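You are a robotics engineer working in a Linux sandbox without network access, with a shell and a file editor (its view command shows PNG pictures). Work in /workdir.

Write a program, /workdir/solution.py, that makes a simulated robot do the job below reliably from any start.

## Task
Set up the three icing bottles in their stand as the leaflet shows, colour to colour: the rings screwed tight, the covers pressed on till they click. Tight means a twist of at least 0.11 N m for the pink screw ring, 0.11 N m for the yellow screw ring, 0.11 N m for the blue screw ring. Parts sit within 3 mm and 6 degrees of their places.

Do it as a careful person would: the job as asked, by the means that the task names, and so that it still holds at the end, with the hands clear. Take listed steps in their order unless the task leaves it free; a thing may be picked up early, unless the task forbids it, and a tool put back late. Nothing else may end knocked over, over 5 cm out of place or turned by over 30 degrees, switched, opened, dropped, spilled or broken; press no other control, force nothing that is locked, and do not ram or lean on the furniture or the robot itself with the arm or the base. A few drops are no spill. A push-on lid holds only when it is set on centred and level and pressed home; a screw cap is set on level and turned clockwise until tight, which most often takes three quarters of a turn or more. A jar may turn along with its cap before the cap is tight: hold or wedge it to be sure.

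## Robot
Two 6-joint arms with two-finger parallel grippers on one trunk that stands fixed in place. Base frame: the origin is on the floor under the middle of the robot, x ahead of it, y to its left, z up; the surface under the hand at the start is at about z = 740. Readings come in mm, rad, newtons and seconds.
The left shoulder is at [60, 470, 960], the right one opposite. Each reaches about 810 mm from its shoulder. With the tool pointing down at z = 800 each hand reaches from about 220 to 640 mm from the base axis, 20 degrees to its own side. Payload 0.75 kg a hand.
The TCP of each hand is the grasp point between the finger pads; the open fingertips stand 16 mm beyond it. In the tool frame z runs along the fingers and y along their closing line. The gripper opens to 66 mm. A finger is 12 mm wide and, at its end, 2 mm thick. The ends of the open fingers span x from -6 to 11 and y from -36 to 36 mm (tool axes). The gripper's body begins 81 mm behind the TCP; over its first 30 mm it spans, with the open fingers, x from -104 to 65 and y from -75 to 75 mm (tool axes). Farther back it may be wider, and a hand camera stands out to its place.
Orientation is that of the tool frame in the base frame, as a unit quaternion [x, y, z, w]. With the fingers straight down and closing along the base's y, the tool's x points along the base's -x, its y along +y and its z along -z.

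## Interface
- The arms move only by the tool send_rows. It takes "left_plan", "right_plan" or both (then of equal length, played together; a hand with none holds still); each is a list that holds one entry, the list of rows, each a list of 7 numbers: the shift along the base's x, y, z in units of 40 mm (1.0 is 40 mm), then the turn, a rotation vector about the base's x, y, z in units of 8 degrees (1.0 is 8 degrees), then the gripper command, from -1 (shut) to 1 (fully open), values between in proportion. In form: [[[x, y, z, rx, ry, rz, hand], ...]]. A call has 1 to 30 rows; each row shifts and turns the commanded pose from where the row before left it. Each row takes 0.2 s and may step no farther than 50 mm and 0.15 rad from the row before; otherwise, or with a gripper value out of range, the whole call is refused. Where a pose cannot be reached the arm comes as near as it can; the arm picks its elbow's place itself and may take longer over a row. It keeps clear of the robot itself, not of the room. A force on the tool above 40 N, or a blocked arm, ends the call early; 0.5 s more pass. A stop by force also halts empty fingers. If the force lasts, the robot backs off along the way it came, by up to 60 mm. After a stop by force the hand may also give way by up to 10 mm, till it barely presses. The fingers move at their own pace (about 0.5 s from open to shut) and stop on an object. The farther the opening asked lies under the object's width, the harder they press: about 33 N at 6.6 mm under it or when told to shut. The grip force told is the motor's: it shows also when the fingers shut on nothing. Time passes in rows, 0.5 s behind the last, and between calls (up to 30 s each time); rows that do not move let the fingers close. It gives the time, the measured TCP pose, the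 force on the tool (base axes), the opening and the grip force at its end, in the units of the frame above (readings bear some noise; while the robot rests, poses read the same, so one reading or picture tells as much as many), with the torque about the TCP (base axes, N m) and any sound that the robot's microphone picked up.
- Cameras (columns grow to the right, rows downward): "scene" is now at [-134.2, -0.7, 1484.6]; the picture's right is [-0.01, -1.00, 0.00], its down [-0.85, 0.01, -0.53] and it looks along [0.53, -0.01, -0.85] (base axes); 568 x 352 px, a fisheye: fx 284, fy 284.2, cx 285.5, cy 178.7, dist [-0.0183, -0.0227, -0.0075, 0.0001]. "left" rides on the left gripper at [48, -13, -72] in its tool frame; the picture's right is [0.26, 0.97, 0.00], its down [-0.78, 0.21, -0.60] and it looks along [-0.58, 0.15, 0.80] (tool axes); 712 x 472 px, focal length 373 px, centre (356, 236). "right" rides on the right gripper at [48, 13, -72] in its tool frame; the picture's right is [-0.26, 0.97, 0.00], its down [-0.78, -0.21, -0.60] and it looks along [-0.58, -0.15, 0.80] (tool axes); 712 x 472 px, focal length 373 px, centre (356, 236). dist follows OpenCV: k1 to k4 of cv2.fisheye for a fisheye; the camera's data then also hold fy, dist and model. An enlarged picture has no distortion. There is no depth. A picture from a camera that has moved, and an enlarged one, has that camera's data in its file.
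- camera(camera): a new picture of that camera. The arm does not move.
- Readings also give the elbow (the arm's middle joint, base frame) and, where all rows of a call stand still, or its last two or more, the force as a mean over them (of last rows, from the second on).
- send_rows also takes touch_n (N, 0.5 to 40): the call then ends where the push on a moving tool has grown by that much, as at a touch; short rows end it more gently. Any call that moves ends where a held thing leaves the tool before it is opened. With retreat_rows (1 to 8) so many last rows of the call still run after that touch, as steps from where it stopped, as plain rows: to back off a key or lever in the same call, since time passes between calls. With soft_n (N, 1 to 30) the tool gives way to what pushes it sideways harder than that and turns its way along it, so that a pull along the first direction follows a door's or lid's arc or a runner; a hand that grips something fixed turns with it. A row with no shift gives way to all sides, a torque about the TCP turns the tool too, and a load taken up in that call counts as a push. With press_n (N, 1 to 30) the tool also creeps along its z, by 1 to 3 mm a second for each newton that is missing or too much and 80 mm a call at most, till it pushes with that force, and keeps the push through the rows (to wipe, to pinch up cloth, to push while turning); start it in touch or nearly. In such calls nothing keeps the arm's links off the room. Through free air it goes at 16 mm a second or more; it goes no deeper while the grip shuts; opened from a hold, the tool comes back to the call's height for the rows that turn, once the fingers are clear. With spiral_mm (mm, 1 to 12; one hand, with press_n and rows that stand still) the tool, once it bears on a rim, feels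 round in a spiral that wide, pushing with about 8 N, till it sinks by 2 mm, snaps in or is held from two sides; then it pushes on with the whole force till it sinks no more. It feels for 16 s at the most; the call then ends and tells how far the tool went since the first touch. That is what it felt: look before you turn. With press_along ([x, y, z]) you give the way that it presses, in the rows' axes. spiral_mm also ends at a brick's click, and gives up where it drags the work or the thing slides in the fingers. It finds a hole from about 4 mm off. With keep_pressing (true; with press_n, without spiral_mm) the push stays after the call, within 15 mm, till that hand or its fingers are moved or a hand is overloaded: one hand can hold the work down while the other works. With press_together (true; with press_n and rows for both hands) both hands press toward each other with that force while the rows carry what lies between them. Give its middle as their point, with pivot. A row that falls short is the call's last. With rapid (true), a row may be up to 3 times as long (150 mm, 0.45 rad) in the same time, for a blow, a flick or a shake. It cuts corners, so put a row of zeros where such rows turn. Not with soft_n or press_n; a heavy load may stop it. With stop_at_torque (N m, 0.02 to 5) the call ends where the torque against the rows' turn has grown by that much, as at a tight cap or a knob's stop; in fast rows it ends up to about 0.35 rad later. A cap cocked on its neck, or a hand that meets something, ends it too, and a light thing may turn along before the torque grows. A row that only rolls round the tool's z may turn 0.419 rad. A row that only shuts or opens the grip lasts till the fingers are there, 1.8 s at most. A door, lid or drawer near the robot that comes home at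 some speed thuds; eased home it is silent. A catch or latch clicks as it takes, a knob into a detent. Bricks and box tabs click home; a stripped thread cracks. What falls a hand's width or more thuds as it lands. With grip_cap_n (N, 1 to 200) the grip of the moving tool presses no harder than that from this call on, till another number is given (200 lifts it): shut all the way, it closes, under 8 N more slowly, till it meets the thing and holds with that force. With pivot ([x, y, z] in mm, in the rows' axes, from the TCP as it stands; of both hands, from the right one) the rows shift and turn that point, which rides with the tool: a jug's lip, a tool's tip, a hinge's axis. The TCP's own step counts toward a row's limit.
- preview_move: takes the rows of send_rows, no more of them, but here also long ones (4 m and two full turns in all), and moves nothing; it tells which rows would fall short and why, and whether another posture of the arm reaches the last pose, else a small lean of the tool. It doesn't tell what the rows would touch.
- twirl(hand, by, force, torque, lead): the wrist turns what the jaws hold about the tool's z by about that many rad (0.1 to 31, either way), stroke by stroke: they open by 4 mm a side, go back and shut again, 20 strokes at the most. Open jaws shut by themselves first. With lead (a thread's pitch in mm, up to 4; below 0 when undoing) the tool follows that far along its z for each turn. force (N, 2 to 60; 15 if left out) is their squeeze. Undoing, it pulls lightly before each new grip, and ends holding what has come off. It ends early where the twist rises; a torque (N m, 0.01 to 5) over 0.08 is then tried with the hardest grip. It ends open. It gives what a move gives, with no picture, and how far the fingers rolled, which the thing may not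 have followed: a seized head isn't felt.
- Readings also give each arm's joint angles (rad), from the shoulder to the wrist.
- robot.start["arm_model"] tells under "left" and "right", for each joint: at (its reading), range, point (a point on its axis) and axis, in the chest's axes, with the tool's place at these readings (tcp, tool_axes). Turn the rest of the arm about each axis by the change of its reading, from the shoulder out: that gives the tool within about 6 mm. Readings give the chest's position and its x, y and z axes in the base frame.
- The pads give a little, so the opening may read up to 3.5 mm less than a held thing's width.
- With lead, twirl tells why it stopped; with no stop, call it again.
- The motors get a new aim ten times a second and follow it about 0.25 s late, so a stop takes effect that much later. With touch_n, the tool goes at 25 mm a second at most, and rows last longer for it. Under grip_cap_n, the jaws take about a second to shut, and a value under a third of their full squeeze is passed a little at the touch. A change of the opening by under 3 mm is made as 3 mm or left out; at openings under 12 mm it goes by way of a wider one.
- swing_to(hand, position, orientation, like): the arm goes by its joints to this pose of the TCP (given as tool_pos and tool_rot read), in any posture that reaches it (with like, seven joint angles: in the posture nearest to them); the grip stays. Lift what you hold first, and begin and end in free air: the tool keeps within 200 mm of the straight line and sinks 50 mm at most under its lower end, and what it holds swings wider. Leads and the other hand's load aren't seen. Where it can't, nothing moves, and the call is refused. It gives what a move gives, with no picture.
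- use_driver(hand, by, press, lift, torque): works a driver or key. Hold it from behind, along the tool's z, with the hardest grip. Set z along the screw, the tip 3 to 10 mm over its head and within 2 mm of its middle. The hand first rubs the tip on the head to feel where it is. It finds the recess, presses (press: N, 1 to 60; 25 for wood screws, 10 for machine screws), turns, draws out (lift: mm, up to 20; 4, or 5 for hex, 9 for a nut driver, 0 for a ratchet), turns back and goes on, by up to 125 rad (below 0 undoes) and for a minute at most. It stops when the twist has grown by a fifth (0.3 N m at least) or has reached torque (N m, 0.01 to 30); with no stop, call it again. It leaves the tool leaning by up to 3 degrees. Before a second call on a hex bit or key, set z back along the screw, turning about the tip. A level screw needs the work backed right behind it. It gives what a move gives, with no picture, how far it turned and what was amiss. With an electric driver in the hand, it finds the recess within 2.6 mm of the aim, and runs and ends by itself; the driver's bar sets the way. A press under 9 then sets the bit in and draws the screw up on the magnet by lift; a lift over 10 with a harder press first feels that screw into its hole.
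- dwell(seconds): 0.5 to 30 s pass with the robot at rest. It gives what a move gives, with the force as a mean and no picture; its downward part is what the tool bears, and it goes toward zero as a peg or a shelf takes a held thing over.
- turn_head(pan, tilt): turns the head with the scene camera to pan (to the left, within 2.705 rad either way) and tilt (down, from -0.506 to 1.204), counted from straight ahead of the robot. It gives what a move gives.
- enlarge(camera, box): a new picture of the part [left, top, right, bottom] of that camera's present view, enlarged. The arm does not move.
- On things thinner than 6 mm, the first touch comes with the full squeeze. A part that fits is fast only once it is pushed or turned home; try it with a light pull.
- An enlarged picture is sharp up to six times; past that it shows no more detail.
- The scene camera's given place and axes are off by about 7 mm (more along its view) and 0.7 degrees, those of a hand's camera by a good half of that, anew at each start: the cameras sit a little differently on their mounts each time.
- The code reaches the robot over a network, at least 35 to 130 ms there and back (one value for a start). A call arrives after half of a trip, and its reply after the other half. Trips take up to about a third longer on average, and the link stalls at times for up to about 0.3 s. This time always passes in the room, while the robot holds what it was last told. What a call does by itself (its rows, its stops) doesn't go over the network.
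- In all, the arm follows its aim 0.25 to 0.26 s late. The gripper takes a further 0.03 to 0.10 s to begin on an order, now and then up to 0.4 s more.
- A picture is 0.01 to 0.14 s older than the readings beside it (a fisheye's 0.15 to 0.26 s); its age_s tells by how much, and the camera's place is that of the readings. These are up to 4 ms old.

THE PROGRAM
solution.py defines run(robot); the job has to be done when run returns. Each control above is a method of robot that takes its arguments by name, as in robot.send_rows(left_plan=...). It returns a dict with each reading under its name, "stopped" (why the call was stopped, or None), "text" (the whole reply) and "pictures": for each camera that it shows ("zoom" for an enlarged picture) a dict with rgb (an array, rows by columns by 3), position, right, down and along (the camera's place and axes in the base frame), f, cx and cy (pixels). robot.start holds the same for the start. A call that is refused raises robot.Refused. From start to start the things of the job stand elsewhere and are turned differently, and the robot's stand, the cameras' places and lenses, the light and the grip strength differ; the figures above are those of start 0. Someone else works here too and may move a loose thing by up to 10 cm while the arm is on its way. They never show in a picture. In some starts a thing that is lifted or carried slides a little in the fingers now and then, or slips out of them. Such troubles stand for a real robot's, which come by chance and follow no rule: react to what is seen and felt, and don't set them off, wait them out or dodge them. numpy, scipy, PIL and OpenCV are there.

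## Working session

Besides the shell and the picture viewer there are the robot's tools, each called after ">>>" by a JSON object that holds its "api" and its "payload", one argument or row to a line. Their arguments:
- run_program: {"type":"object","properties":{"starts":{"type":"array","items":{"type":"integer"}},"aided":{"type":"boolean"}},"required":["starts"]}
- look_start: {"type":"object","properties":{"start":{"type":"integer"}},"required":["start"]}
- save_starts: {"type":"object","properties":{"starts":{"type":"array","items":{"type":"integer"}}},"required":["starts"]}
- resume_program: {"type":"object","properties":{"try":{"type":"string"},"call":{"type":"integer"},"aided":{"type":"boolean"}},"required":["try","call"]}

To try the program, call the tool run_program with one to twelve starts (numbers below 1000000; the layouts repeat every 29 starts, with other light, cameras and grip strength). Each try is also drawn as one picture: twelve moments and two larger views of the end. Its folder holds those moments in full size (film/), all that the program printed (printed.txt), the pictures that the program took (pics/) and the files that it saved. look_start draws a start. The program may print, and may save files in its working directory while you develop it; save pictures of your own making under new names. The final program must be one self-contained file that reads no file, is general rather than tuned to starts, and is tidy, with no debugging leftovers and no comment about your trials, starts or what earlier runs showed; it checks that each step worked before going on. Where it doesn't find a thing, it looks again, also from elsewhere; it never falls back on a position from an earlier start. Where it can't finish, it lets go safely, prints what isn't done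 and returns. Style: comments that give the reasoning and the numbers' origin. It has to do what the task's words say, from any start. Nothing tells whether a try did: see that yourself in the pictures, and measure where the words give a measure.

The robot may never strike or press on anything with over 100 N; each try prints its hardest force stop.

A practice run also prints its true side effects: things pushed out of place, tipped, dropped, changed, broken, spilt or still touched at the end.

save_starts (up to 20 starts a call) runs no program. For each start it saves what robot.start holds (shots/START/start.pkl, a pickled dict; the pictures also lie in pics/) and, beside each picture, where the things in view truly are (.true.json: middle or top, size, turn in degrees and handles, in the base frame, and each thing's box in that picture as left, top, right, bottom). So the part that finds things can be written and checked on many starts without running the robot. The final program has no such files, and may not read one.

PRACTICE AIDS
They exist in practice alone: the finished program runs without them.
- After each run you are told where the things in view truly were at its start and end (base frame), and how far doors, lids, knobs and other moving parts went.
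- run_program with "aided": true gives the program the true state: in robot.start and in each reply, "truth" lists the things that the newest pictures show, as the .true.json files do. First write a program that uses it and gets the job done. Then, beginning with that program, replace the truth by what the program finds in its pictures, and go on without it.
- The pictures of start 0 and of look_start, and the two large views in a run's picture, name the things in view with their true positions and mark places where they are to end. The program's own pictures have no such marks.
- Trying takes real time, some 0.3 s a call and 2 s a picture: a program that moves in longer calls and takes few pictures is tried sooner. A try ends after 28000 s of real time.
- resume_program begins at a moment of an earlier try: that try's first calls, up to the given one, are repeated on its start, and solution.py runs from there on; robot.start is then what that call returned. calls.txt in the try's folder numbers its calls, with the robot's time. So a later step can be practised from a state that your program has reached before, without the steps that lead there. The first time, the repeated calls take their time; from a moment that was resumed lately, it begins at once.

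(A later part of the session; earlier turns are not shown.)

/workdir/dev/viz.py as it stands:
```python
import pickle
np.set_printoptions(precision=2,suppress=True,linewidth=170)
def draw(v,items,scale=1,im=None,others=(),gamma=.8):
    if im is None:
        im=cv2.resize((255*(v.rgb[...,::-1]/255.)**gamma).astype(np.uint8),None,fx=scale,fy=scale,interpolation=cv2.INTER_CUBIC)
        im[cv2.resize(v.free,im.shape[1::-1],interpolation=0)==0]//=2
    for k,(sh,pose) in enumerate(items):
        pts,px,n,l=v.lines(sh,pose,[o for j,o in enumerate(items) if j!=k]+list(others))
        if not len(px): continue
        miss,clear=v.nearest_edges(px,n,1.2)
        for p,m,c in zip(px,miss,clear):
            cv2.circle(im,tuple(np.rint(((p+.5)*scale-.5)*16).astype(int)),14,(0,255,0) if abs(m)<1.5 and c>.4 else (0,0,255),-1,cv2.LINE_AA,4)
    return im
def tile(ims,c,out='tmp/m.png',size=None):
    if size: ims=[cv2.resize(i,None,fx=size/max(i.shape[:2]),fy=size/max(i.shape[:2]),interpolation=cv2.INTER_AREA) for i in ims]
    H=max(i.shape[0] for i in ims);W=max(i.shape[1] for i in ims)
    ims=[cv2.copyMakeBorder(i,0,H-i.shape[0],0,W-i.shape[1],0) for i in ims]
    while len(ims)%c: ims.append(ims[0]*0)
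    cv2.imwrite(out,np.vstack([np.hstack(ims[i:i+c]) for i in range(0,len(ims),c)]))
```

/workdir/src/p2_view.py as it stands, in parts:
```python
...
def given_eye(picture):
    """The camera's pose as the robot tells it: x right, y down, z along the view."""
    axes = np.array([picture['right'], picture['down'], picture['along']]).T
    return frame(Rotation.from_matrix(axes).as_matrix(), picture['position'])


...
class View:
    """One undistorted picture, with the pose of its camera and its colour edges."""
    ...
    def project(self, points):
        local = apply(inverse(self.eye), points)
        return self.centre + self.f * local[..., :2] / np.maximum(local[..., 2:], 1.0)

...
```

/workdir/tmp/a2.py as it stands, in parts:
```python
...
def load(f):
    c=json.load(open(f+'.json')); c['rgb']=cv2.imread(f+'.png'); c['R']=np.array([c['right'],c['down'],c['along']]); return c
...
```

>>> {"api": "run_program", "payload": {
  "starts": [1,2,3,4,6,7,8,9,10,11,12,13],
  "aided": true
}}

```text
start 1: the program ran to its end; ended at 13 s after 14 calls; force stops 0; side effects: none; picture: runs/009_start1/film.png
truly, at the start (base frame, mm): bottle stand middle [523.0, 115.0, 760.0], turned -92.0 degrees; pink icing bottle middle [630.0, 423.0, 795.0], turned -83.0 degrees; silver nozzle middle [473.0, -243.0, 771.0], turned -90.0 degrees; yellow icing bottle middle [639.0, 353.0, 795.0], turned -83.0 degrees; gold nozzle middle [473.0, -103.0, 771.0], turned -90.0 degrees; blue icing bottle middle [621.0, 492.0, 795.0], turned -83.0 degrees; black nozzle middle [473.0, -173.0, 771.0], turned -90.0 degrees; pink screw ring middle [548.0, -103.0, 767.0], turned 90.0 degrees; pink nozzle cover middle [623.0, -173.0, 772.0], turned 90.0 degrees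; yellow screw ring middle [548.0, -173.0, 767.0], turned 90.0 degrees; yellow nozzle cover middle [623.0, -243.0, 772.0], turned 90.0 degrees; blue screw ring middle [548.0, -243.0, 767.0], turned 90.0 degrees; blue nozzle cover middle [623.0, -103.0, 772.0], turned 90.0 degrees; nozzle board middle [548.0, -173.0, 747.0], turned -90.0 degrees
truly, at the end (base frame, mm): bottle stand middle [523.0, 115.0, 760.0], turned -92.0 degrees; pink icing bottle middle [630.0, 423.0, 795.0], turned -83.0 degrees; silver nozzle middle [473.0, -243.0, 771.0], turned -90.0 degrees; yellow icing bottle middle [639.0, 353.0, 795.0], turned -83.0 degrees; blue icing bottle middle [621.0, 492.0, 795.0], turned -83.0 degrees; black nozzle middle [473.0, -173.0, 771.0], turned -90.0 degrees; pink screw ring middle [548.0, -103.0, 767.0], turned 90.0 degrees; pink nozzle cover middle [623.0, -173.0, 772.0], turned 90.0 degrees; yellow screw ring middle [548.0, -173.0, 767.0], turned 90.0 degrees; yellow nozzle cover middle [623.0, -243.0, 772.0], turned 90.0 degrees; blue screw ring middle [548.0, -243.0, 767.0], turned 90.0 degrees; blue nozzle cover middle [623.0, -103.0, 772.0], turned 90.0 degrees; red tea towel middle [567.0, 646.0, 763.0], its own corners [[450.0, 716.0, 775.0], [475.0, 564.0, 793.0], [669.0, 574.0, 779.0], [686.0, 711.0, 756.0]], 21% lying open; blue washing tub middle [568.0, 642.0, 772.0], turned -90.0 degrees

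start 2: the program ran to its end; ended at 13 s after 14 calls; force stops 0; side effects: none; picture: runs/009_start2/film.png
truly, at the start (base frame, mm): bottle stand middle [511.0, 111.0, 760.0], turned -95.0 degrees; pink icing bottle middle [640.0, 413.0, 795.0], turned -93.0 degrees; silver nozzle middle [473.0, -243.0, 771.0], turned -90.0 degrees; yellow icing bottle middle [637.0, 343.0, 795.0], turned -93.0 degrees; gold nozzle middle [473.0, -103.0, 771.0], turned -90.0 degrees; blue icing bottle middle [644.0, 483.0, 795.0], turned -93.0 degrees; black nozzle middle [473.0, -173.0, 771.0], turned -90.0 degrees; pink screw ring middle [548.0, -103.0, 767.0], turned 90.0 degrees; pink nozzle cover middle [623.0, -173.0, 772.0], turned 90.0 degrees; yellow screw ring middle [548.0, -173.0, 767.0], turned 90.0 degrees; yellow nozzle cover middle [623.0, -243.0, 772.0], turned 90.0 degrees; blue screw ring middle [548.0, -243.0, 767.0], turned 90.0 degrees; blue nozzle cover middle [623.0, -103.0, 772.0], turned 90.0 degrees; nozzle board middle [548.0, -173.0, 747.0], turned -90.0 degrees
truly, at the end (base frame, mm): bottle stand middle [511.0, 111.0, 760.0], turned -95.0 degrees; pink icing bottle middle [640.0, 413.0, 795.0], turned -93.0 degrees; silver nozzle middle [473.0, -243.0, 771.0], turned -90.0 degrees; yellow icing bottle middle [637.0, 343.0, 795.0], turned -93.0 degrees; gold nozzle middle [473.0, -103.0, 771.0], turned -90.0 degrees; blue icing bottle middle [644.0, 483.0, 795.0], turned -93.0 degrees; black nozzle middle [473.0, -173.0, 771.0], turned -90.0 degrees; pink screw ring middle [548.0, -103.0, 767.0], turned 90.0 degrees; pink nozzle cover middle [623.0, -173.0, 772.0], turned 90.0 degrees; yellow screw ring middle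 [548.0, -173.0, 767.0], turned 90.0 degrees; yellow nozzle cover middle [623.0, -243.0, 772.0], turned 90.0 degrees; blue screw ring middle [548.0, -243.0, 767.0], turned 90.0 degrees; blue nozzle cover middle [623.0, -103.0, 772.0], turned 90.0 degrees; red tea towel middle [567.0, 646.0, 763.0], its own corners [[450.0, 716.0, 775.0], [475.0, 564.0, 793.0], [669.0, 574.0, 779.0], [686.0, 711.0, 756.0]], 21% lying open; blue washing tub middle [568.0, 642.0, 772.0], turned -90.0 degrees

start 3: the program ran to its end; ended at 14 s after 14 calls; force stops 0; side effects: none; picture: runs/009_start3/film.png
truly, at the start (base frame, mm): bottle stand middle [520.0, 110.0, 760.0], turned -66.0 degrees; pink icing bottle middle [610.0, 408.0, 795.0], turned -97.0 degrees; silver nozzle middle [473.0, -243.0, 771.0], turned -90.0 degrees; yellow icing bottle middle [601.0, 339.0, 795.0], turned -97.0 degrees; gold nozzle middle [473.0, -103.0, 771.0], turned -90.0 degrees; blue icing bottle middle [619.0, 478.0, 795.0], turned -97.0 degrees; black nozzle middle [473.0, -173.0, 771.0], turned -90.0 degrees; pink screw ring middle [548.0, -103.0, 767.0], turned 90.0 degrees; pink nozzle cover middle [623.0, -173.0, 772.0], turned 90.0 degrees; yellow screw ring middle [548.0, -173.0, 767.0], turned 90.0 degrees; yellow nozzle cover middle [623.0, -243.0, 772.0], turned 90.0 degrees; blue screw ring middle [548.0, -243.0, 767.0], turned 90.0 degrees; blue nozzle cover middle [623.0, -103.0, 772.0], turned 90.0 degrees; nozzle board middle [548.0, -173.0, 747.0], turned -90.0 degrees
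truly, at the end (base frame, mm): bottle stand middle [520.0, 110.0, 760.0], turned -66.0 degrees; pink icing bottle middle [610.0, 408.0, 795.0], turned -97.0 degrees; silver nozzle middle [473.0, -243.0, 771.0], turned -90.0 degrees; yellow icing bottle middle [601.0, 339.0, 795.0], turned -97.0 degrees; blue icing bottle middle [619.0, 478.0, 795.0], turned -97.0 degrees; black nozzle middle [473.0, -173.0, 771.0], turned -90.0 degrees; pink screw ring middle [548.0, -103.0, 767.0], turned 90.0 degrees; pink nozzle cover middle [623.0, -173.0, 772.0], turned 90.0 degrees; yellow screw ring middle [548.0, -173.0, 767.0], turned 90.0 degrees; yellow nozzle cover middle [623.0, -243.0, 772.0], turned 90.0 degrees; blue screw ring middle [548.0, -243.0, 767.0], turned 90.0 degrees; blue nozzle cover middle [623.0, -103.0, 772.0], turned 90.0 degrees; red tea towel middle [567.0, 646.0, 763.0], its own corners [[450.0, 716.0, 775.0], [475.0, 564.0, 793.0], [669.0, 574.0, 779.0], [686.0, 711.0, 756.0]], 21% lying open; blue washing tub middle [568.0, 642.0, 772.0], turned -90.0 degrees

start 4: the program ran to its end; ended at 13 s after 14 calls; force stops 0; side effects: none; picture: runs/009_start4/film.png
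truly, at the start (base frame, mm): bottle stand middle [537.0, 135.0, 760.0], turned -68.0 degrees; pink icing bottle middle [639.0, 416.0, 795.0], turned -88.0 degrees; silver nozzle middle [473.0, -243.0, 771.0], turned -90.0 degrees; yellow icing bottle middle [642.0, 346.0, 795.0], turned -88.0 degrees; gold nozzle middle [473.0, -103.0, 771.0], turned -90.0 degrees; blue icing bottle middle [636.0, 486.0, 795.0], turned -88.0 degrees; black nozzle middle [473.0, -173.0, 771.0], turned -90.0 degrees; pink screw ring middle [548.0, -103.0, 767.0], turned 90.0 degrees; pink nozzle cover middle [623.0, -173.0, 772.0], turned 90.0 degrees; yellow screw ring middle [548.0, -173.0, 767.0], turned 90.0 degrees; yellow nozzle cover middle [623.0, -243.0, 772.0], turned 90.0 degrees; blue screw ring middle [548.0, -243.0, 767.0], turned 90.0 degrees; blue nozzle cover middle [623.0, -103.0, 772.0], turned 90.0 degrees; nozzle board middle [548.0, -173.0, 747.0], turned -90.0 degrees; teal t-shirt middle [629.0, -505.0, 775.0], its own corners (two of the hem, then the upper outer ends) [[710.0, -510.0, 742.0], [634.0, -528.0, 741.0], [613.0, -407.0, 741.0], [690.0, -578.0, 743.0]], the middle of its top edge [537.0, -453.0, 742.0], 17% lying open
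truly, at the end (base frame, mm): bottle stand middle [537.0, 135.0, 760.0], turned -68.0 degrees; pink icing bottle middle [639.0, 416.0, 795.0], turned -88.0 degrees; silver nozzle middle [473.0, -243.0, 771.0], turned -90.0 degrees; yellow icing bottle middle [642.0, 346.0, 795.0], turned -88.0 degrees; blue icing bottle middle [636.0, 486.0, 795.0], turned -88.0 degrees; pink screw ring middle [548.0, -103.0, 767.0], turned 90.0 degrees; pink nozzle cover middle [623.0, -173.0, 772.0], turned 90.0 degrees; yellow screw ring middle [548.0, -173.0, 767.0], turned 90.0 degrees; yellow nozzle cover middle [623.0, -243.0, 772.0], turned 90.0 degrees; blue screw ring middle [548.0, -243.0, 767.0], turned 90.0 degrees; blue nozzle cover middle [623.0, -103.0, 772.0], turned 90.0 degrees; red tea towel middle [567.0, 646.0, 763.0], its own corners [[450.0, 716.0, 775.0], [475.0, 564.0, 793.0], [669.0, 574.0, 779.0], [686.0, 711.0, 756.0]], 21% lying open; blue washing tub middle [568.0, 642.0, 772.0], turned -90.0 degrees

start 6: the program ran to its end; ended at 12 s after 14 calls; force stops 0; side effects: none; picture: runs/009_start6/film.png
truly, at the start (base frame, mm): bottle stand middle [530.0, 140.0, 760.0], turned -83.0 degrees; pink icing bottle middle [635.0, 415.0, 795.0], turned -94.0 degrees; silver nozzle middle [473.0, -243.0, 771.0], turned -90.0 degrees; yellow icing bottle middle [630.0, 345.0, 795.0], turned -94.0 degrees; gold nozzle middle [473.0, -103.0, 771.0], turned -90.0 degrees; blue icing bottle middle [640.0, 485.0, 795.0], turned -94.0 degrees; black nozzle middle [473.0, -173.0, 771.0], turned -90.0 degrees; pink screw ring middle [548.0, -103.0, 767.0], turned 90.0 degrees; pink nozzle cover middle [623.0, -173.0, 772.0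], turned 90.0 degrees; yellow screw ring middle [548.0, -173.0, 767.0], turned 90.0 degrees; yellow nozzle cover middle [623.0, -243.0, 772.0], turned 90.0 degrees; blue screw ring middle [548.0, -243.0, 767.0], turned 90.0 degrees; blue nozzle cover middle [623.0, -103.0, 772.0], turned 90.0 degrees; nozzle board middle [548.0, -173.0, 747.0], turned -90.0 degrees; teal t-shirt middle [629.0, -505.0, 775.0], its own corners (two of the hem, then the upper outer ends) [[710.0, -510.0, 742.0], [634.0, -528.0, 741.0], [613.0, -407.0, 741.0], [690.0, -578.0, 743.0]], the middle of its top edge [537.0, -453.0, 742.0], 17% lying open
truly, at the end (base frame, mm): bottle stand middle [530.0, 140.0, 760.0], turned -83.0 degrees; pink icing bottle middle [635.0, 415.0, 795.0], turned -94.0 degrees; silver nozzle middle [473.0, -243.0, 771.0], turned -90.0 degrees; yellow icing bottle middle [630.0, 345.0, 795.0], turned -94.0 degrees; gold nozzle middle [473.0, -103.0, 771.0], turned -90.0 degrees; blue icing bottle middle [640.0, 485.0, 795.0], turned -94.0 degrees; black nozzle middle [473.0, -173.0, 771.0], turned -90.0 degrees; pink screw ring middle [548.0, -103.0, 767.0], turned 90.0 degrees; pink nozzle cover middle [623.0, -173.0, 772.0], turned 90.0 degrees; yellow screw ring middle [548.0, -173.0, 767.0], turned 90.0 degrees; yellow nozzle cover middle [623.0, -243.0, 772.0], turned 90.0 degrees; blue screw ring middle [548.0, -243.0, 767.0], turned 90.0 degrees; blue nozzle cover middle [623.0, -103.0, 772.0], turned 90.0 degrees; red tea towel middle [567.0, 646.0, 763.0], its own corners [[450.0, 716.0, 775.0], [475.0, 564.0, 793.0], [669.0, 574.0, 779.0], [686.0, 711.0, 756.0]], 21% lying open; blue washing tub middle [568.0, 642.0, 772.0], turned -90.0 degrees

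start 7: the program ran to its end; ended at 13 s after 14 calls; force stops 0; side effects: none; picture: runs/009_start7/film.png
truly, at the start (base frame, mm): bottle stand middle [537.0, 106.0, 760.0], turned -72.0 degrees; pink icing bottle middle [610.0, 401.0, 795.0], turned -91.0 degrees; white coupler middle [496.0, 472.0, 759.0], turned -91.0 degrees; silver nozzle middle [473.0, -243.0, 771.0], turned -90.0 degrees; yellow icing bottle middle [609.0, 331.0, 795.0], turned -91.0 degrees; white coupler middle [495.0, 402.0, 759.0], turned -91.0 degrees; gold nozzle middle [473.0, -103.0, 771.0], turned -90.0 degrees; blue icing bottle middle [611.0, 471.0, 795.0], turned -91.0 degrees; white coupler middle [494.0, 332.0, 759.0], turned -91.0 degrees; black nozzle middle [473.0, -173.0, 771.0], turned -90.0 degrees; pink screw ring middle [548.0, -103.0, 767.0], turned 90.0 degrees; pink nozzle cover middle [623.0, -173.0, 772.0], turned 90.0 degrees; yellow screw ring middle [548.0, -173.0, 767.0], turned 90.0 degrees; yellow nozzle cover middle [623.0, -243.0, 772.0], turned 90.0 degrees; blue screw ring middle [548.0, -243.0, 767.0], turned 90.0 degrees; blue nozzle cover middle [623.0, -103.0, 772.0], turned 90.0 degrees
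truly, at the end (base frame, mm): bottle stand middle [537.0, 106.0, 760.0], turned -72.0 degrees; pink icing bottle middle [610.0, 401.0, 795.0], turned -91.0 degrees; white coupler middle [496.0, 472.0, 759.0], turned -91.0 degrees; silver nozzle middle [473.0, -243.0, 771.0], turned -90.0 degrees; yellow icing bottle middle [609.0, 331.0, 795.0], turned -91.0 degrees; white coupler middle [495.0, 402.0, 759.0], turned -91.0 degrees; gold nozzle middle [473.0, -103.0, 771.0], turned -90.0 degrees; blue icing bottle middle [611.0, 471.0, 795.0], turned -91.0 degrees; white coupler middle [494.0, 332.0, 759.0], turned -91.0 degrees; black nozzle middle [473.0, -173.0, 771.0], turned -90.0 degrees; pink screw ring middle [548.0, -103.0, 767.0], turned 90.0 degrees; pink nozzle cover middle [623.0, -173.0, 772.0], turned 90.0 degrees; yellow screw ring middle [548.0, -173.0, 767.0], turned 90.0 degrees; yellow nozzle cover middle [623.0, -243.0, 772.0], turned 90.0 degrees; blue screw ring middle [548.0, -243.0, 767.0], turned 90.0 degrees; blue nozzle cover middle [623.0, -103.0, 772.0], turned 90.0 degrees

start 8: the program ran to its end; ended at 13 s after 14 calls; force stops 0; side effects: none; picture: runs/009_start8/film.png
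truly, at the start (base frame, mm): bottle stand middle [527.0, 113.0, 760.0], turned -112.0 degrees; pink icing bottle middle [637.0, 387.0, 795.0], turned -98.0 degrees; silver nozzle middle [473.0, -243.0, 771.0], turned -90.0 degrees; yellow icing bottle middle [627.0, 318.0, 795.0], turned -98.0 degrees; gold nozzle middle [473.0, -103.0, 771.0], turned -90.0 degrees; blue icing bottle middle [647.0, 457.0, 795.0], turned -98.0 degrees; black nozzle middle [473.0, -173.0, 771.0], turned -90.0 degrees; pink screw ring middle [548.0, -103.0, 767.0], turned 90.0 degrees; pink nozzle cover middle [623.0, -173.0, 772.0], turned 90.0 degrees; yellow screw ring middle [548.0, -173.0, 767.0], turned 90.0 degrees; yellow nozzle cover middle [623.0, -243.0, 772.0], turned 90.0 degrees; blue screw ring middle [548.0, -243.0, 767.0], turned 90.0 degrees; blue nozzle cover middle [623.0, -103.0, 772.0], turned 90.0 degrees; nozzle board middle [548.0, -173.0, 747.0], turned -90.0 degrees
truly, at the end (base frame, mm): bottle stand middle [527.0, 113.0, 760.0], turned -112.0 degrees; pink icing bottle middle [637.0, 387.0, 795.0], turned -98.0 degrees; silver nozzle middle [473.0, -243.0, 771.0], turned -90.0 degrees; yellow icing bottle middle [627.0, 318.0, 795.0], turned -98.0 degrees; blue icing bottle middle [647.0, 457.0, 795.0], turned -98.0 degrees; black nozzle middle [473.0, -173.0, 771.0], turned -90.0 degrees; pink screw ring middle [548.0, -103.0, 767.0], turned 90.0 degrees; pink nozzle cover middle [623.0, -173.0, 772.0], turned 90.0 degrees; yellow screw ring middle [548.0, -173.0, 767.0], turned 90.0 degrees; yellow nozzle cover middle [623.0, -243.0, 772.0], turned 90.0 degrees; blue screw ring middle [548.0, -243.0, 767.0], turned 90.0 degrees; blue nozzle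 cover middle [623.0, -103.0, 772.0], turned 90.0 degrees; red tea towel middle [567.0, 646.0, 763.0], its own corners [[450.0, 716.0, 775.0], [475.0, 564.0, 793.0], [669.0, 574.0, 779.0], [686.0, 711.0, 756.0]], 21% lying open; blue washing tub middle [568.0, 642.0, 772.0], turned -90.0 degrees

start 9: the program ran to its end; ended at 12 s after 14 calls; force stops 0; side effects: none; picture: runs/009_start9/film.png
truly, at the start (base frame, mm): bottle stand middle [523.0, 135.0, 760.0], turned -84.0 degrees; pink icing bottle middle [627.0, 404.0, 795.0], turned -89.0 degrees; silver nozzle middle [473.0, -243.0, 771.0], turned -90.0 degrees; yellow icing bottle middle [628.0, 334.0, 795.0], turned -89.0 degrees; gold nozzle middle [473.0, -103.0, 771.0], turned -90.0 degrees; blue icing bottle middle [626.0, 474.0, 795.0], turned -89.0 degrees; white coupler middle [513.0, 333.0, 759.0], turned -89.0 degrees; black nozzle middle [473.0, -173.0, 771.0], turned -90.0 degrees; pink screw ring middle [548.0, -103.0, 767.0], turned 90.0 degrees; pink nozzle cover middle [623.0, -173.0, 772.0], turned 90.0 degrees; yellow screw ring middle [548.0, -173.0, 767.0], turned 90.0 degrees; yellow nozzle cover middle [623.0, -243.0, 772.0], turned 90.0 degrees; blue screw ring middle [548.0, -243.0, 767.0], turned 90.0 degrees; blue nozzle cover middle [623.0, -103.0, 772.0], turned 90.0 degrees; nozzle board middle [548.0, -173.0, 747.0], turned -90.0 degrees
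truly, at the end (base frame, mm): bottle stand middle [523.0, 135.0, 760.0], turned -84.0 degrees; pink icing bottle middle [627.0, 404.0, 795.0], turned -89.0 degrees; silver nozzle middle [473.0, -243.0, 771.0], turned -90.0 degrees; yellow icing bottle middle [628.0, 334.0, 795.0], turned -89.0 degrees; gold nozzle middle [473.0, -103.0, 771.0], turned -90.0 degrees; blue icing bottle middle [626.0, 474.0, 795.0], turned -89.0 degrees; white coupler middle [513.0, 333.0, 759.0], turned -89.0 degrees; black nozzle middle [473.0, -173.0, 771.0], turned -90.0 degrees; pink screw ring middle [548.0, -103.0, 767.0], turned 90.0 degrees; pink nozzle cover middle [623.0, -173.0, 772.0], turned 90.0 degrees; yellow screw ring middle [548.0, -173.0, 767.0], turned 90.0 degrees; yellow nozzle cover middle [623.0, -243.0, 772.0], turned 90.0 degrees; blue screw ring middle [548.0, -243.0, 767.0], turned 90.0 degrees; blue nozzle cover middle [623.0, -103.0, 772.0], turned 90.0 degrees; red tea towel middle [567.0, 646.0, 763.0], its own corners [[450.0, 716.0, 775.0], [475.0, 564.0, 793.0], [669.0, 574.0, 779.0], [686.0, 711.0, 756.0]], 21% lying open; blue washing tub middle [568.0, 642.0, 772.0], turned -90.0 degrees

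start 10: the program ran to its end; ended at 13 s after 14 calls; force stops 0; side effects: none; picture: runs/009_start10/film.png
truly, at the start (base frame, mm): bottle stand middle [520.0, 95.0, 760.0], turned -80.0 degrees; pink icing bottle middle [635.0, 400.0, 795.0], turned -95.0 degrees; silver nozzle middle [473.0, -243.0, 771.0], turned -90.0 degrees; yellow icing bottle middle [628.0, 330.0, 795.0], turned -95.0 degrees; gold nozzle middle [473.0, -103.0, 771.0], turned -90.0 degrees; blue icing bottle middle [641.0, 470.0, 795.0], turned -95.0 degrees; white coupler middle [514.0, 341.0, 759.0], turned -95.0 degrees; black nozzle middle [473.0, -173.0, 771.0], turned -90.0 degrees; pink screw ring middle [548.0, -103.0, 767.0], turned 90.0 degrees; pink nozzle cover middle [623.0, -173.0, 772.0], turned 90.0 degrees; yellow screw ring middle [548.0, -173.0, 767.0], turned 90.0 degrees; yellow nozzle cover middle [623.0, -243.0, 772.0], turned 90.0 degrees; blue screw ring middle [548.0, -243.0, 767.0], turned 90.0 degrees; blue nozzle cover middle [623.0, -103.0, 772.0], turned 90.0 degrees; nozzle board middle [548.0, -173.0, 747.0], turned -90.0 degrees; teal t-shirt middle [629.0, -505.0, 775.0], its own corners (two of the hem, then the upper outer ends) [[710.0, -510.0, 742.0], [634.0, -528.0, 741.0], [613.0, -407.0, 741.0], [690.0, -578.0, 743.0]], the middle of its top edge [537.0, -453.0, 742.0], 17% lying open
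truly, at the end (base frame, mm): bottle stand middle [520.0, 95.0, 760.0], turned -80.0 degrees; pink icing bottle middle [635.0, 400.0, 795.0], turned -95.0 degrees; silver nozzle middle [473.0, -243.0, 771.0], turned -90.0 degrees; yellow icing bottle middle [628.0, 330.0, 795.0], turned -95.0 degrees; blue icing bottle middle [641.0, 470.0, 795.0], turned -95.0 degrees; white coupler middle [514.0, 341.0, 759.0], turned -95.0 degrees; black nozzle middle [473.0, -173.0, 771.0], turned -90.0 degrees; pink screw ring middle [548.0, -103.0, 767.0], turned 90.0 degrees; pink nozzle cover middle [623.0, -173.0, 772.0], turned 90.0 degrees; yellow screw ring middle [548.0, -173.0, 767.0], turned 90.0 degrees; yellow nozzle cover middle [623.0, -243.0, 772.0], turned 90.0 degrees; blue screw ring middle [548.0, -243.0, 767.0], turned 90.0 degrees; blue nozzle cover middle [623.0, -103.0, 772.0], turned 90.0 degrees; red tea towel middle [567.0, 646.0, 763.0], its own corners [[450.0, 716.0, 775.0], [475.0, 564.0, 793.0], [669.0, 574.0, 779.0], [686.0, 711.0, 756.0]], 21% lying open; blue washing tub middle [568.0, 642.0, 772.0], turned -90.0 degrees

start 11: the program ran to its end; ended at 12 s after 14 calls; force stops 0; side effects: none; picture: runs/009_start11/film.png
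truly, at the start (base frame, mm): bottle stand middle [536.0, 99.0, 760.0], turned -94.0 degrees; pink icing bottle middle [626.0, 424.0, 795.0], turned -93.0 degrees; silver nozzle middle [473.0, -243.0, 771.0], turned -90.0 degrees; yellow icing bottle middle [622.0, 354.0, 795.0], turned -93.0 degrees; gold nozzle middle [473.0, -103.0, 771.0], turned -90.0 degrees; blue icing bottle middle [630.0, 494.0, 795.0], turned -93.0 degrees; black nozzle middle [473.0, -173.0, 771.0], turned -90.0 degrees; pink screw ring middle [548.0, -103.0, 767.0], turned 90.0 degrees; pink nozzle cover middle [623.0, -173.0, 772.0], turned 90.0 degrees; yellow screw ring middle [548.0, -173.0, 767.0], turned 90.0 degrees; yellow nozzle cover middle [623.0, -243.0, 772.0], turned 90.0 degrees; blue screw ring middle [548.0, -243.0, 767.0], turned 90.0 degrees; blue nozzle cover middle [623.0, -103.0, 772.0], turned 90.0 degrees; nozzle board middle [548.0, -173.0, 747.0], turned -90.0 degrees
truly, at the end (base frame, mm): bottle stand middle [536.0, 99.0, 760.0], turned -94.0 degrees; pink icing bottle middle [626.0, 424.0, 795.0], turned -93.0 degrees; silver nozzle middle [473.0, -243.0, 771.0], turned -90.0 degrees; yellow icing bottle middle [622.0, 354.0, 795.0], turned -93.0 degrees; gold nozzle middle [473.0, -103.0, 771.0], turned -90.0 degrees; blue icing bottle middle [630.0, 494.0, 795.0], turned -93.0 degrees; black nozzle middle [473.0, -173.0, 771.0], turned -90.0 degrees; pink screw ring middle [548.0, -103.0, 767.0], turned 90.0 degrees; pink nozzle cover middle [623.0, -173.0, 772.0], turned 90.0 degrees; yellow screw ring middle [548.0, -173.0, 767.0], turned 90.0 degrees; yellow nozzle cover middle [623.0, -243.0, 772.0], turned 90.0 degrees; blue screw ring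 middle [548.0, -243.0, 767.0], turned 90.0 degrees; blue nozzle cover middle [623.0, -103.0, 772.0], turned 90.0 degrees; red tea towel middle [567.0, 646.0, 763.0], its own corners [[450.0, 716.0, 775.0], [475.0, 564.0, 793.0], [669.0, 574.0, 779.0], [686.0, 711.0, 756.0]], 21% lying open; blue washing tub middle [568.0, 642.0, 772.0], turned -90.0 degrees

start 12: the program ran to its end; ended at 13 s after 14 calls; force stops 0; side effects: none; picture: runs/009_start12/film.png
truly, at the start (base frame, mm): bottle stand middle [543.0, 166.0, 760.0], turned -105.0 degrees; pink icing bottle middle [617.0, 429.0, 795.0], turned -91.0 degrees; silver nozzle middle [473.0, -243.0, 771.0], turned -90.0 degrees; yellow icing bottle middle [616.0, 359.0, 795.0], turned -91.0 degrees; gold nozzle middle [473.0, -103.0, 771.0], turned -90.0 degrees; blue icing bottle middle [619.0, 499.0, 795.0], turned -91.0 degrees; black nozzle middle [473.0, -173.0, 771.0], turned -90.0 degrees; pink screw ring middle [548.0, -103.0, 767.0], turned 90.0 degrees; pink nozzle cover middle [623.0, -173.0, 772.0], turned 90.0 degrees; yellow screw ring middle [548.0, -173.0, 767.0], turned 90.0 degrees; yellow nozzle cover middle [623.0, -243.0, 772.0], turned 90.0 degrees; blue screw ring middle [548.0, -243.0, 767.0], turned 90.0 degrees; blue nozzle cover middle [623.0, -103.0, 772.0], turned 90.0 degrees; nozzle board middle [548.0, -173.0, 747.0], turned -90.0 degrees
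truly, at the end (base frame, mm): bottle stand middle [543.0, 166.0, 760.0], turned -105.0 degrees; pink icing bottle middle [617.0, 429.0, 795.0], turned -91.0 degrees; silver nozzle middle [473.0, -243.0, 771.0], turned -90.0 degrees; yellow icing bottle middle [616.0, 359.0, 795.0], turned -91.0 degrees; gold nozzle middle [473.0, -103.0, 771.0], turned -90.0 degrees; blue icing bottle middle [619.0, 499.0, 795.0], turned -91.0 degrees; black nozzle middle [473.0, -173.0, 771.0], turned -90.0 degrees; pink screw ring middle [548.0, -103.0, 767.0], turned 90.0 degrees; pink nozzle cover middle [623.0, -173.0, 772.0], turned 90.0 degrees; yellow screw ring middle [548.0, -173.0, 767.0], turned 90.0 degrees; yellow nozzle cover middle [623.0, -243.0, 772.0], turned 90.0 degrees; blue screw ring middle [548.0, -243.0, 767.0], turned 90.0 degrees; blue nozzle cover middle [623.0, -103.0, 772.0], turned 90.0 degrees; red tea towel middle [567.0, 646.0, 763.0], its own corners [[450.0, 716.0, 775.0], [475.0, 564.0, 793.0], [669.0, 574.0, 779.0], [686.0, 711.0, 756.0]], 21% lying open; blue washing tub middle [568.0, 642.0, 772.0], turned -90.0 degrees

start 13: the program ran to its end; ended at 12 s after 14 calls; force stops 0; side effects: none; picture: runs/009_start13/film.png
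truly, at the start (base frame, mm): bottle stand middle [529.0, 116.0, 760.0], turned -77.0 degrees; pink icing bottle middle [624.0, 417.0, 795.0], turned -86.0 degrees; white coupler middle [505.0, 479.0, 759.0], turned -86.0 degrees; silver nozzle middle [473.0, -243.0, 771.0], turned -90.0 degrees; yellow icing bottle middle [629.0, 347.0, 795.0], turned -86.0 degrees; gold nozzle middle [473.0, -103.0, 771.0], turned -90.0 degrees; blue icing bottle middle [620.0, 487.0, 795.0], turned -86.0 degrees; black nozzle middle [473.0, -173.0, 771.0], turned -90.0 degrees; pink screw ring middle [548.0, -103.0, 767.0], turned 90.0 degrees; pink nozzle cover middle [623.0, -173.0, 772.0], turned 90.0 degrees; yellow screw ring middle [548.0, -173.0, 767.0], turned 90.0 degrees; yellow nozzle cover middle [623.0, -243.0, 772.0], turned 90.0 degrees; blue screw ring middle [548.0, -243.0, 767.0], turned 90.0 degrees; blue nozzle cover middle [623.0, -103.0, 772.0], turned 90.0 degrees; nozzle board middle [548.0, -173.0, 747.0], turned -90.0 degrees; teal t-shirt middle [629.0, -505.0, 775.0], its own corners (two of the hem, then the upper outer ends) [[710.0, -510.0, 742.0], [634.0, -528.0, 741.0], [613.0, -407.0, 741.0], [690.0, -578.0, 743.0]], the middle of its top edge [537.0, -453.0, 742.0], 17% lying open
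truly, at the end (base frame, mm): bottle stand middle [529.0, 116.0, 760.0], turned -77.0 degrees; pink icing bottle middle [624.0, 417.0, 795.0], turned -86.0 degrees; white coupler middle [505.0, 479.0, 759.0], turned -86.0 degrees; silver nozzle middle [473.0, -243.0, 771.0], turned -90.0 degrees; yellow icing bottle middle [629.0, 347.0, 795.0], turned -86.0 degrees; gold nozzle middle [473.0, -103.0, 771.0], turned -90.0 degrees; blue icing bottle middle [620.0, 487.0, 795.0], turned -86.0 degrees; black nozzle middle [473.0, -173.0, 771.0], turned -90.0 degrees; pink screw ring middle [548.0, -103.0, 767.0], turned 90.0 degrees; pink nozzle cover middle [623.0, -173.0, 772.0], turned 90.0 degrees; yellow screw ring middle [548.0, -173.0, 767.0], turned 90.0 degrees; yellow nozzle cover middle [623.0, -243.0, 772.0], turned 90.0 degrees; blue screw ring middle [548.0, -243.0, 767.0], turned 90.0 degrees; blue nozzle cover middle [623.0, -103.0, 772.0], turned 90.0 degrees; red tea towel middle [567.0, 646.0, 763.0], its own corners [[450.0, 716.0, 775.0], [475.0, 564.0, 793.0], [669.0, 574.0, 779.0], [686.0, 711.0, 756.0]], 21% lying open; blue washing tub middle [568.0, 642.0, 772.0], turned -90.0 degrees
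```

```bash
cd /workdir && cat > tmp/b6.py <<'E'
for f in('src/p1_geom.py','src/p2_view.py','dev/viz.py'): exec(open(f).read())
def mosaic(whole,zs,f=1900):
    eye=given_eye(whole); Hs=[];C=[]
    for z in zs:
        K=np.array([[z['f'],0,z['cx']-.5],[0,z['f'],z['cy']-.5],[0,0,1]])
        H=np.diag([f,f,1.])@eye[:3,:3].T@given_eye(z)[:3,:3]@np.linalg.inv(K); Hs.append(H)
        h,w=z['rgb'].shape[:2]; C.append(cv2.perspectiveTransform(np.array([[[0,0],[w,0],[0,h],[w,h]]],float),H)[0])
    C=np.vstack(C); lo=np.floor(C.min(0)); size=tuple((C.max(0)-lo).astype(int))
    out=np.zeros((size[1],size[0],3),np.uint8)
    for z,H in zip(zs,Hs):
        T=np.array([[1,0,-lo[0]],[0,1,-lo[1]],[0,0,1]])
        cv2.warpPerspective(z['rgb'],T@H,size,out,cv2.INTER_LINEAR,cv2.BORDER_TRANSPARENT)
    return dict(whole,rgb=out,f=f,cx=.5-lo[0],cy=.5-lo[1])
if __name__=='__main__':
  ims=[]
  for s in(1,2,3,4,6,7,8,9,10,11,12,13):
    d=pickle.load(open(f'runs/009_start{s}/survey.pkl','rb')); m=mosaic(d['scene'],d['z']); v=View(m,given_eye(m))
    if s==1: print(m['rgb'].shape,[(round(z['f']),z['cx'],z['cy']) for z in d['z']],d['scene']['position'])
    c=v.project(np.array([[760,640,740],[760,-420,740],[400,640,740],[400,-420,740]])); lo=np.maximum(c.min(0),0).astype(int); hi=c.max(0).astype(int)
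    ims.append(cv2.resize(m['rgb'][lo[1]:hi[1],lo[0]:hi[0],::-1],(800,210),interpolation=cv2.INTER_AREA))
    if s==1: cv2.imwrite('tmp/m2.png',cv2.resize(m['rgb'][...,::-1],None,fx=.7,fy=.7,interpolation=cv2.INTER_AREA))
  tile(ims,2)
E
python3 tmp/b6.py
```

```text
(1273, 2274, 3) [(1523, 1053.4, 535.9), (1546, 1061.3, 75.9), (1904, 671.7, 568.7), (1917, 672.5, 50.7), (1982, 155.4, 572.7), (1999, 154.7, 47.6), (1747, -314.4, 555.9), (1763, -317.3, 60.8)] [-123.4   -0.1 1497.7]
```

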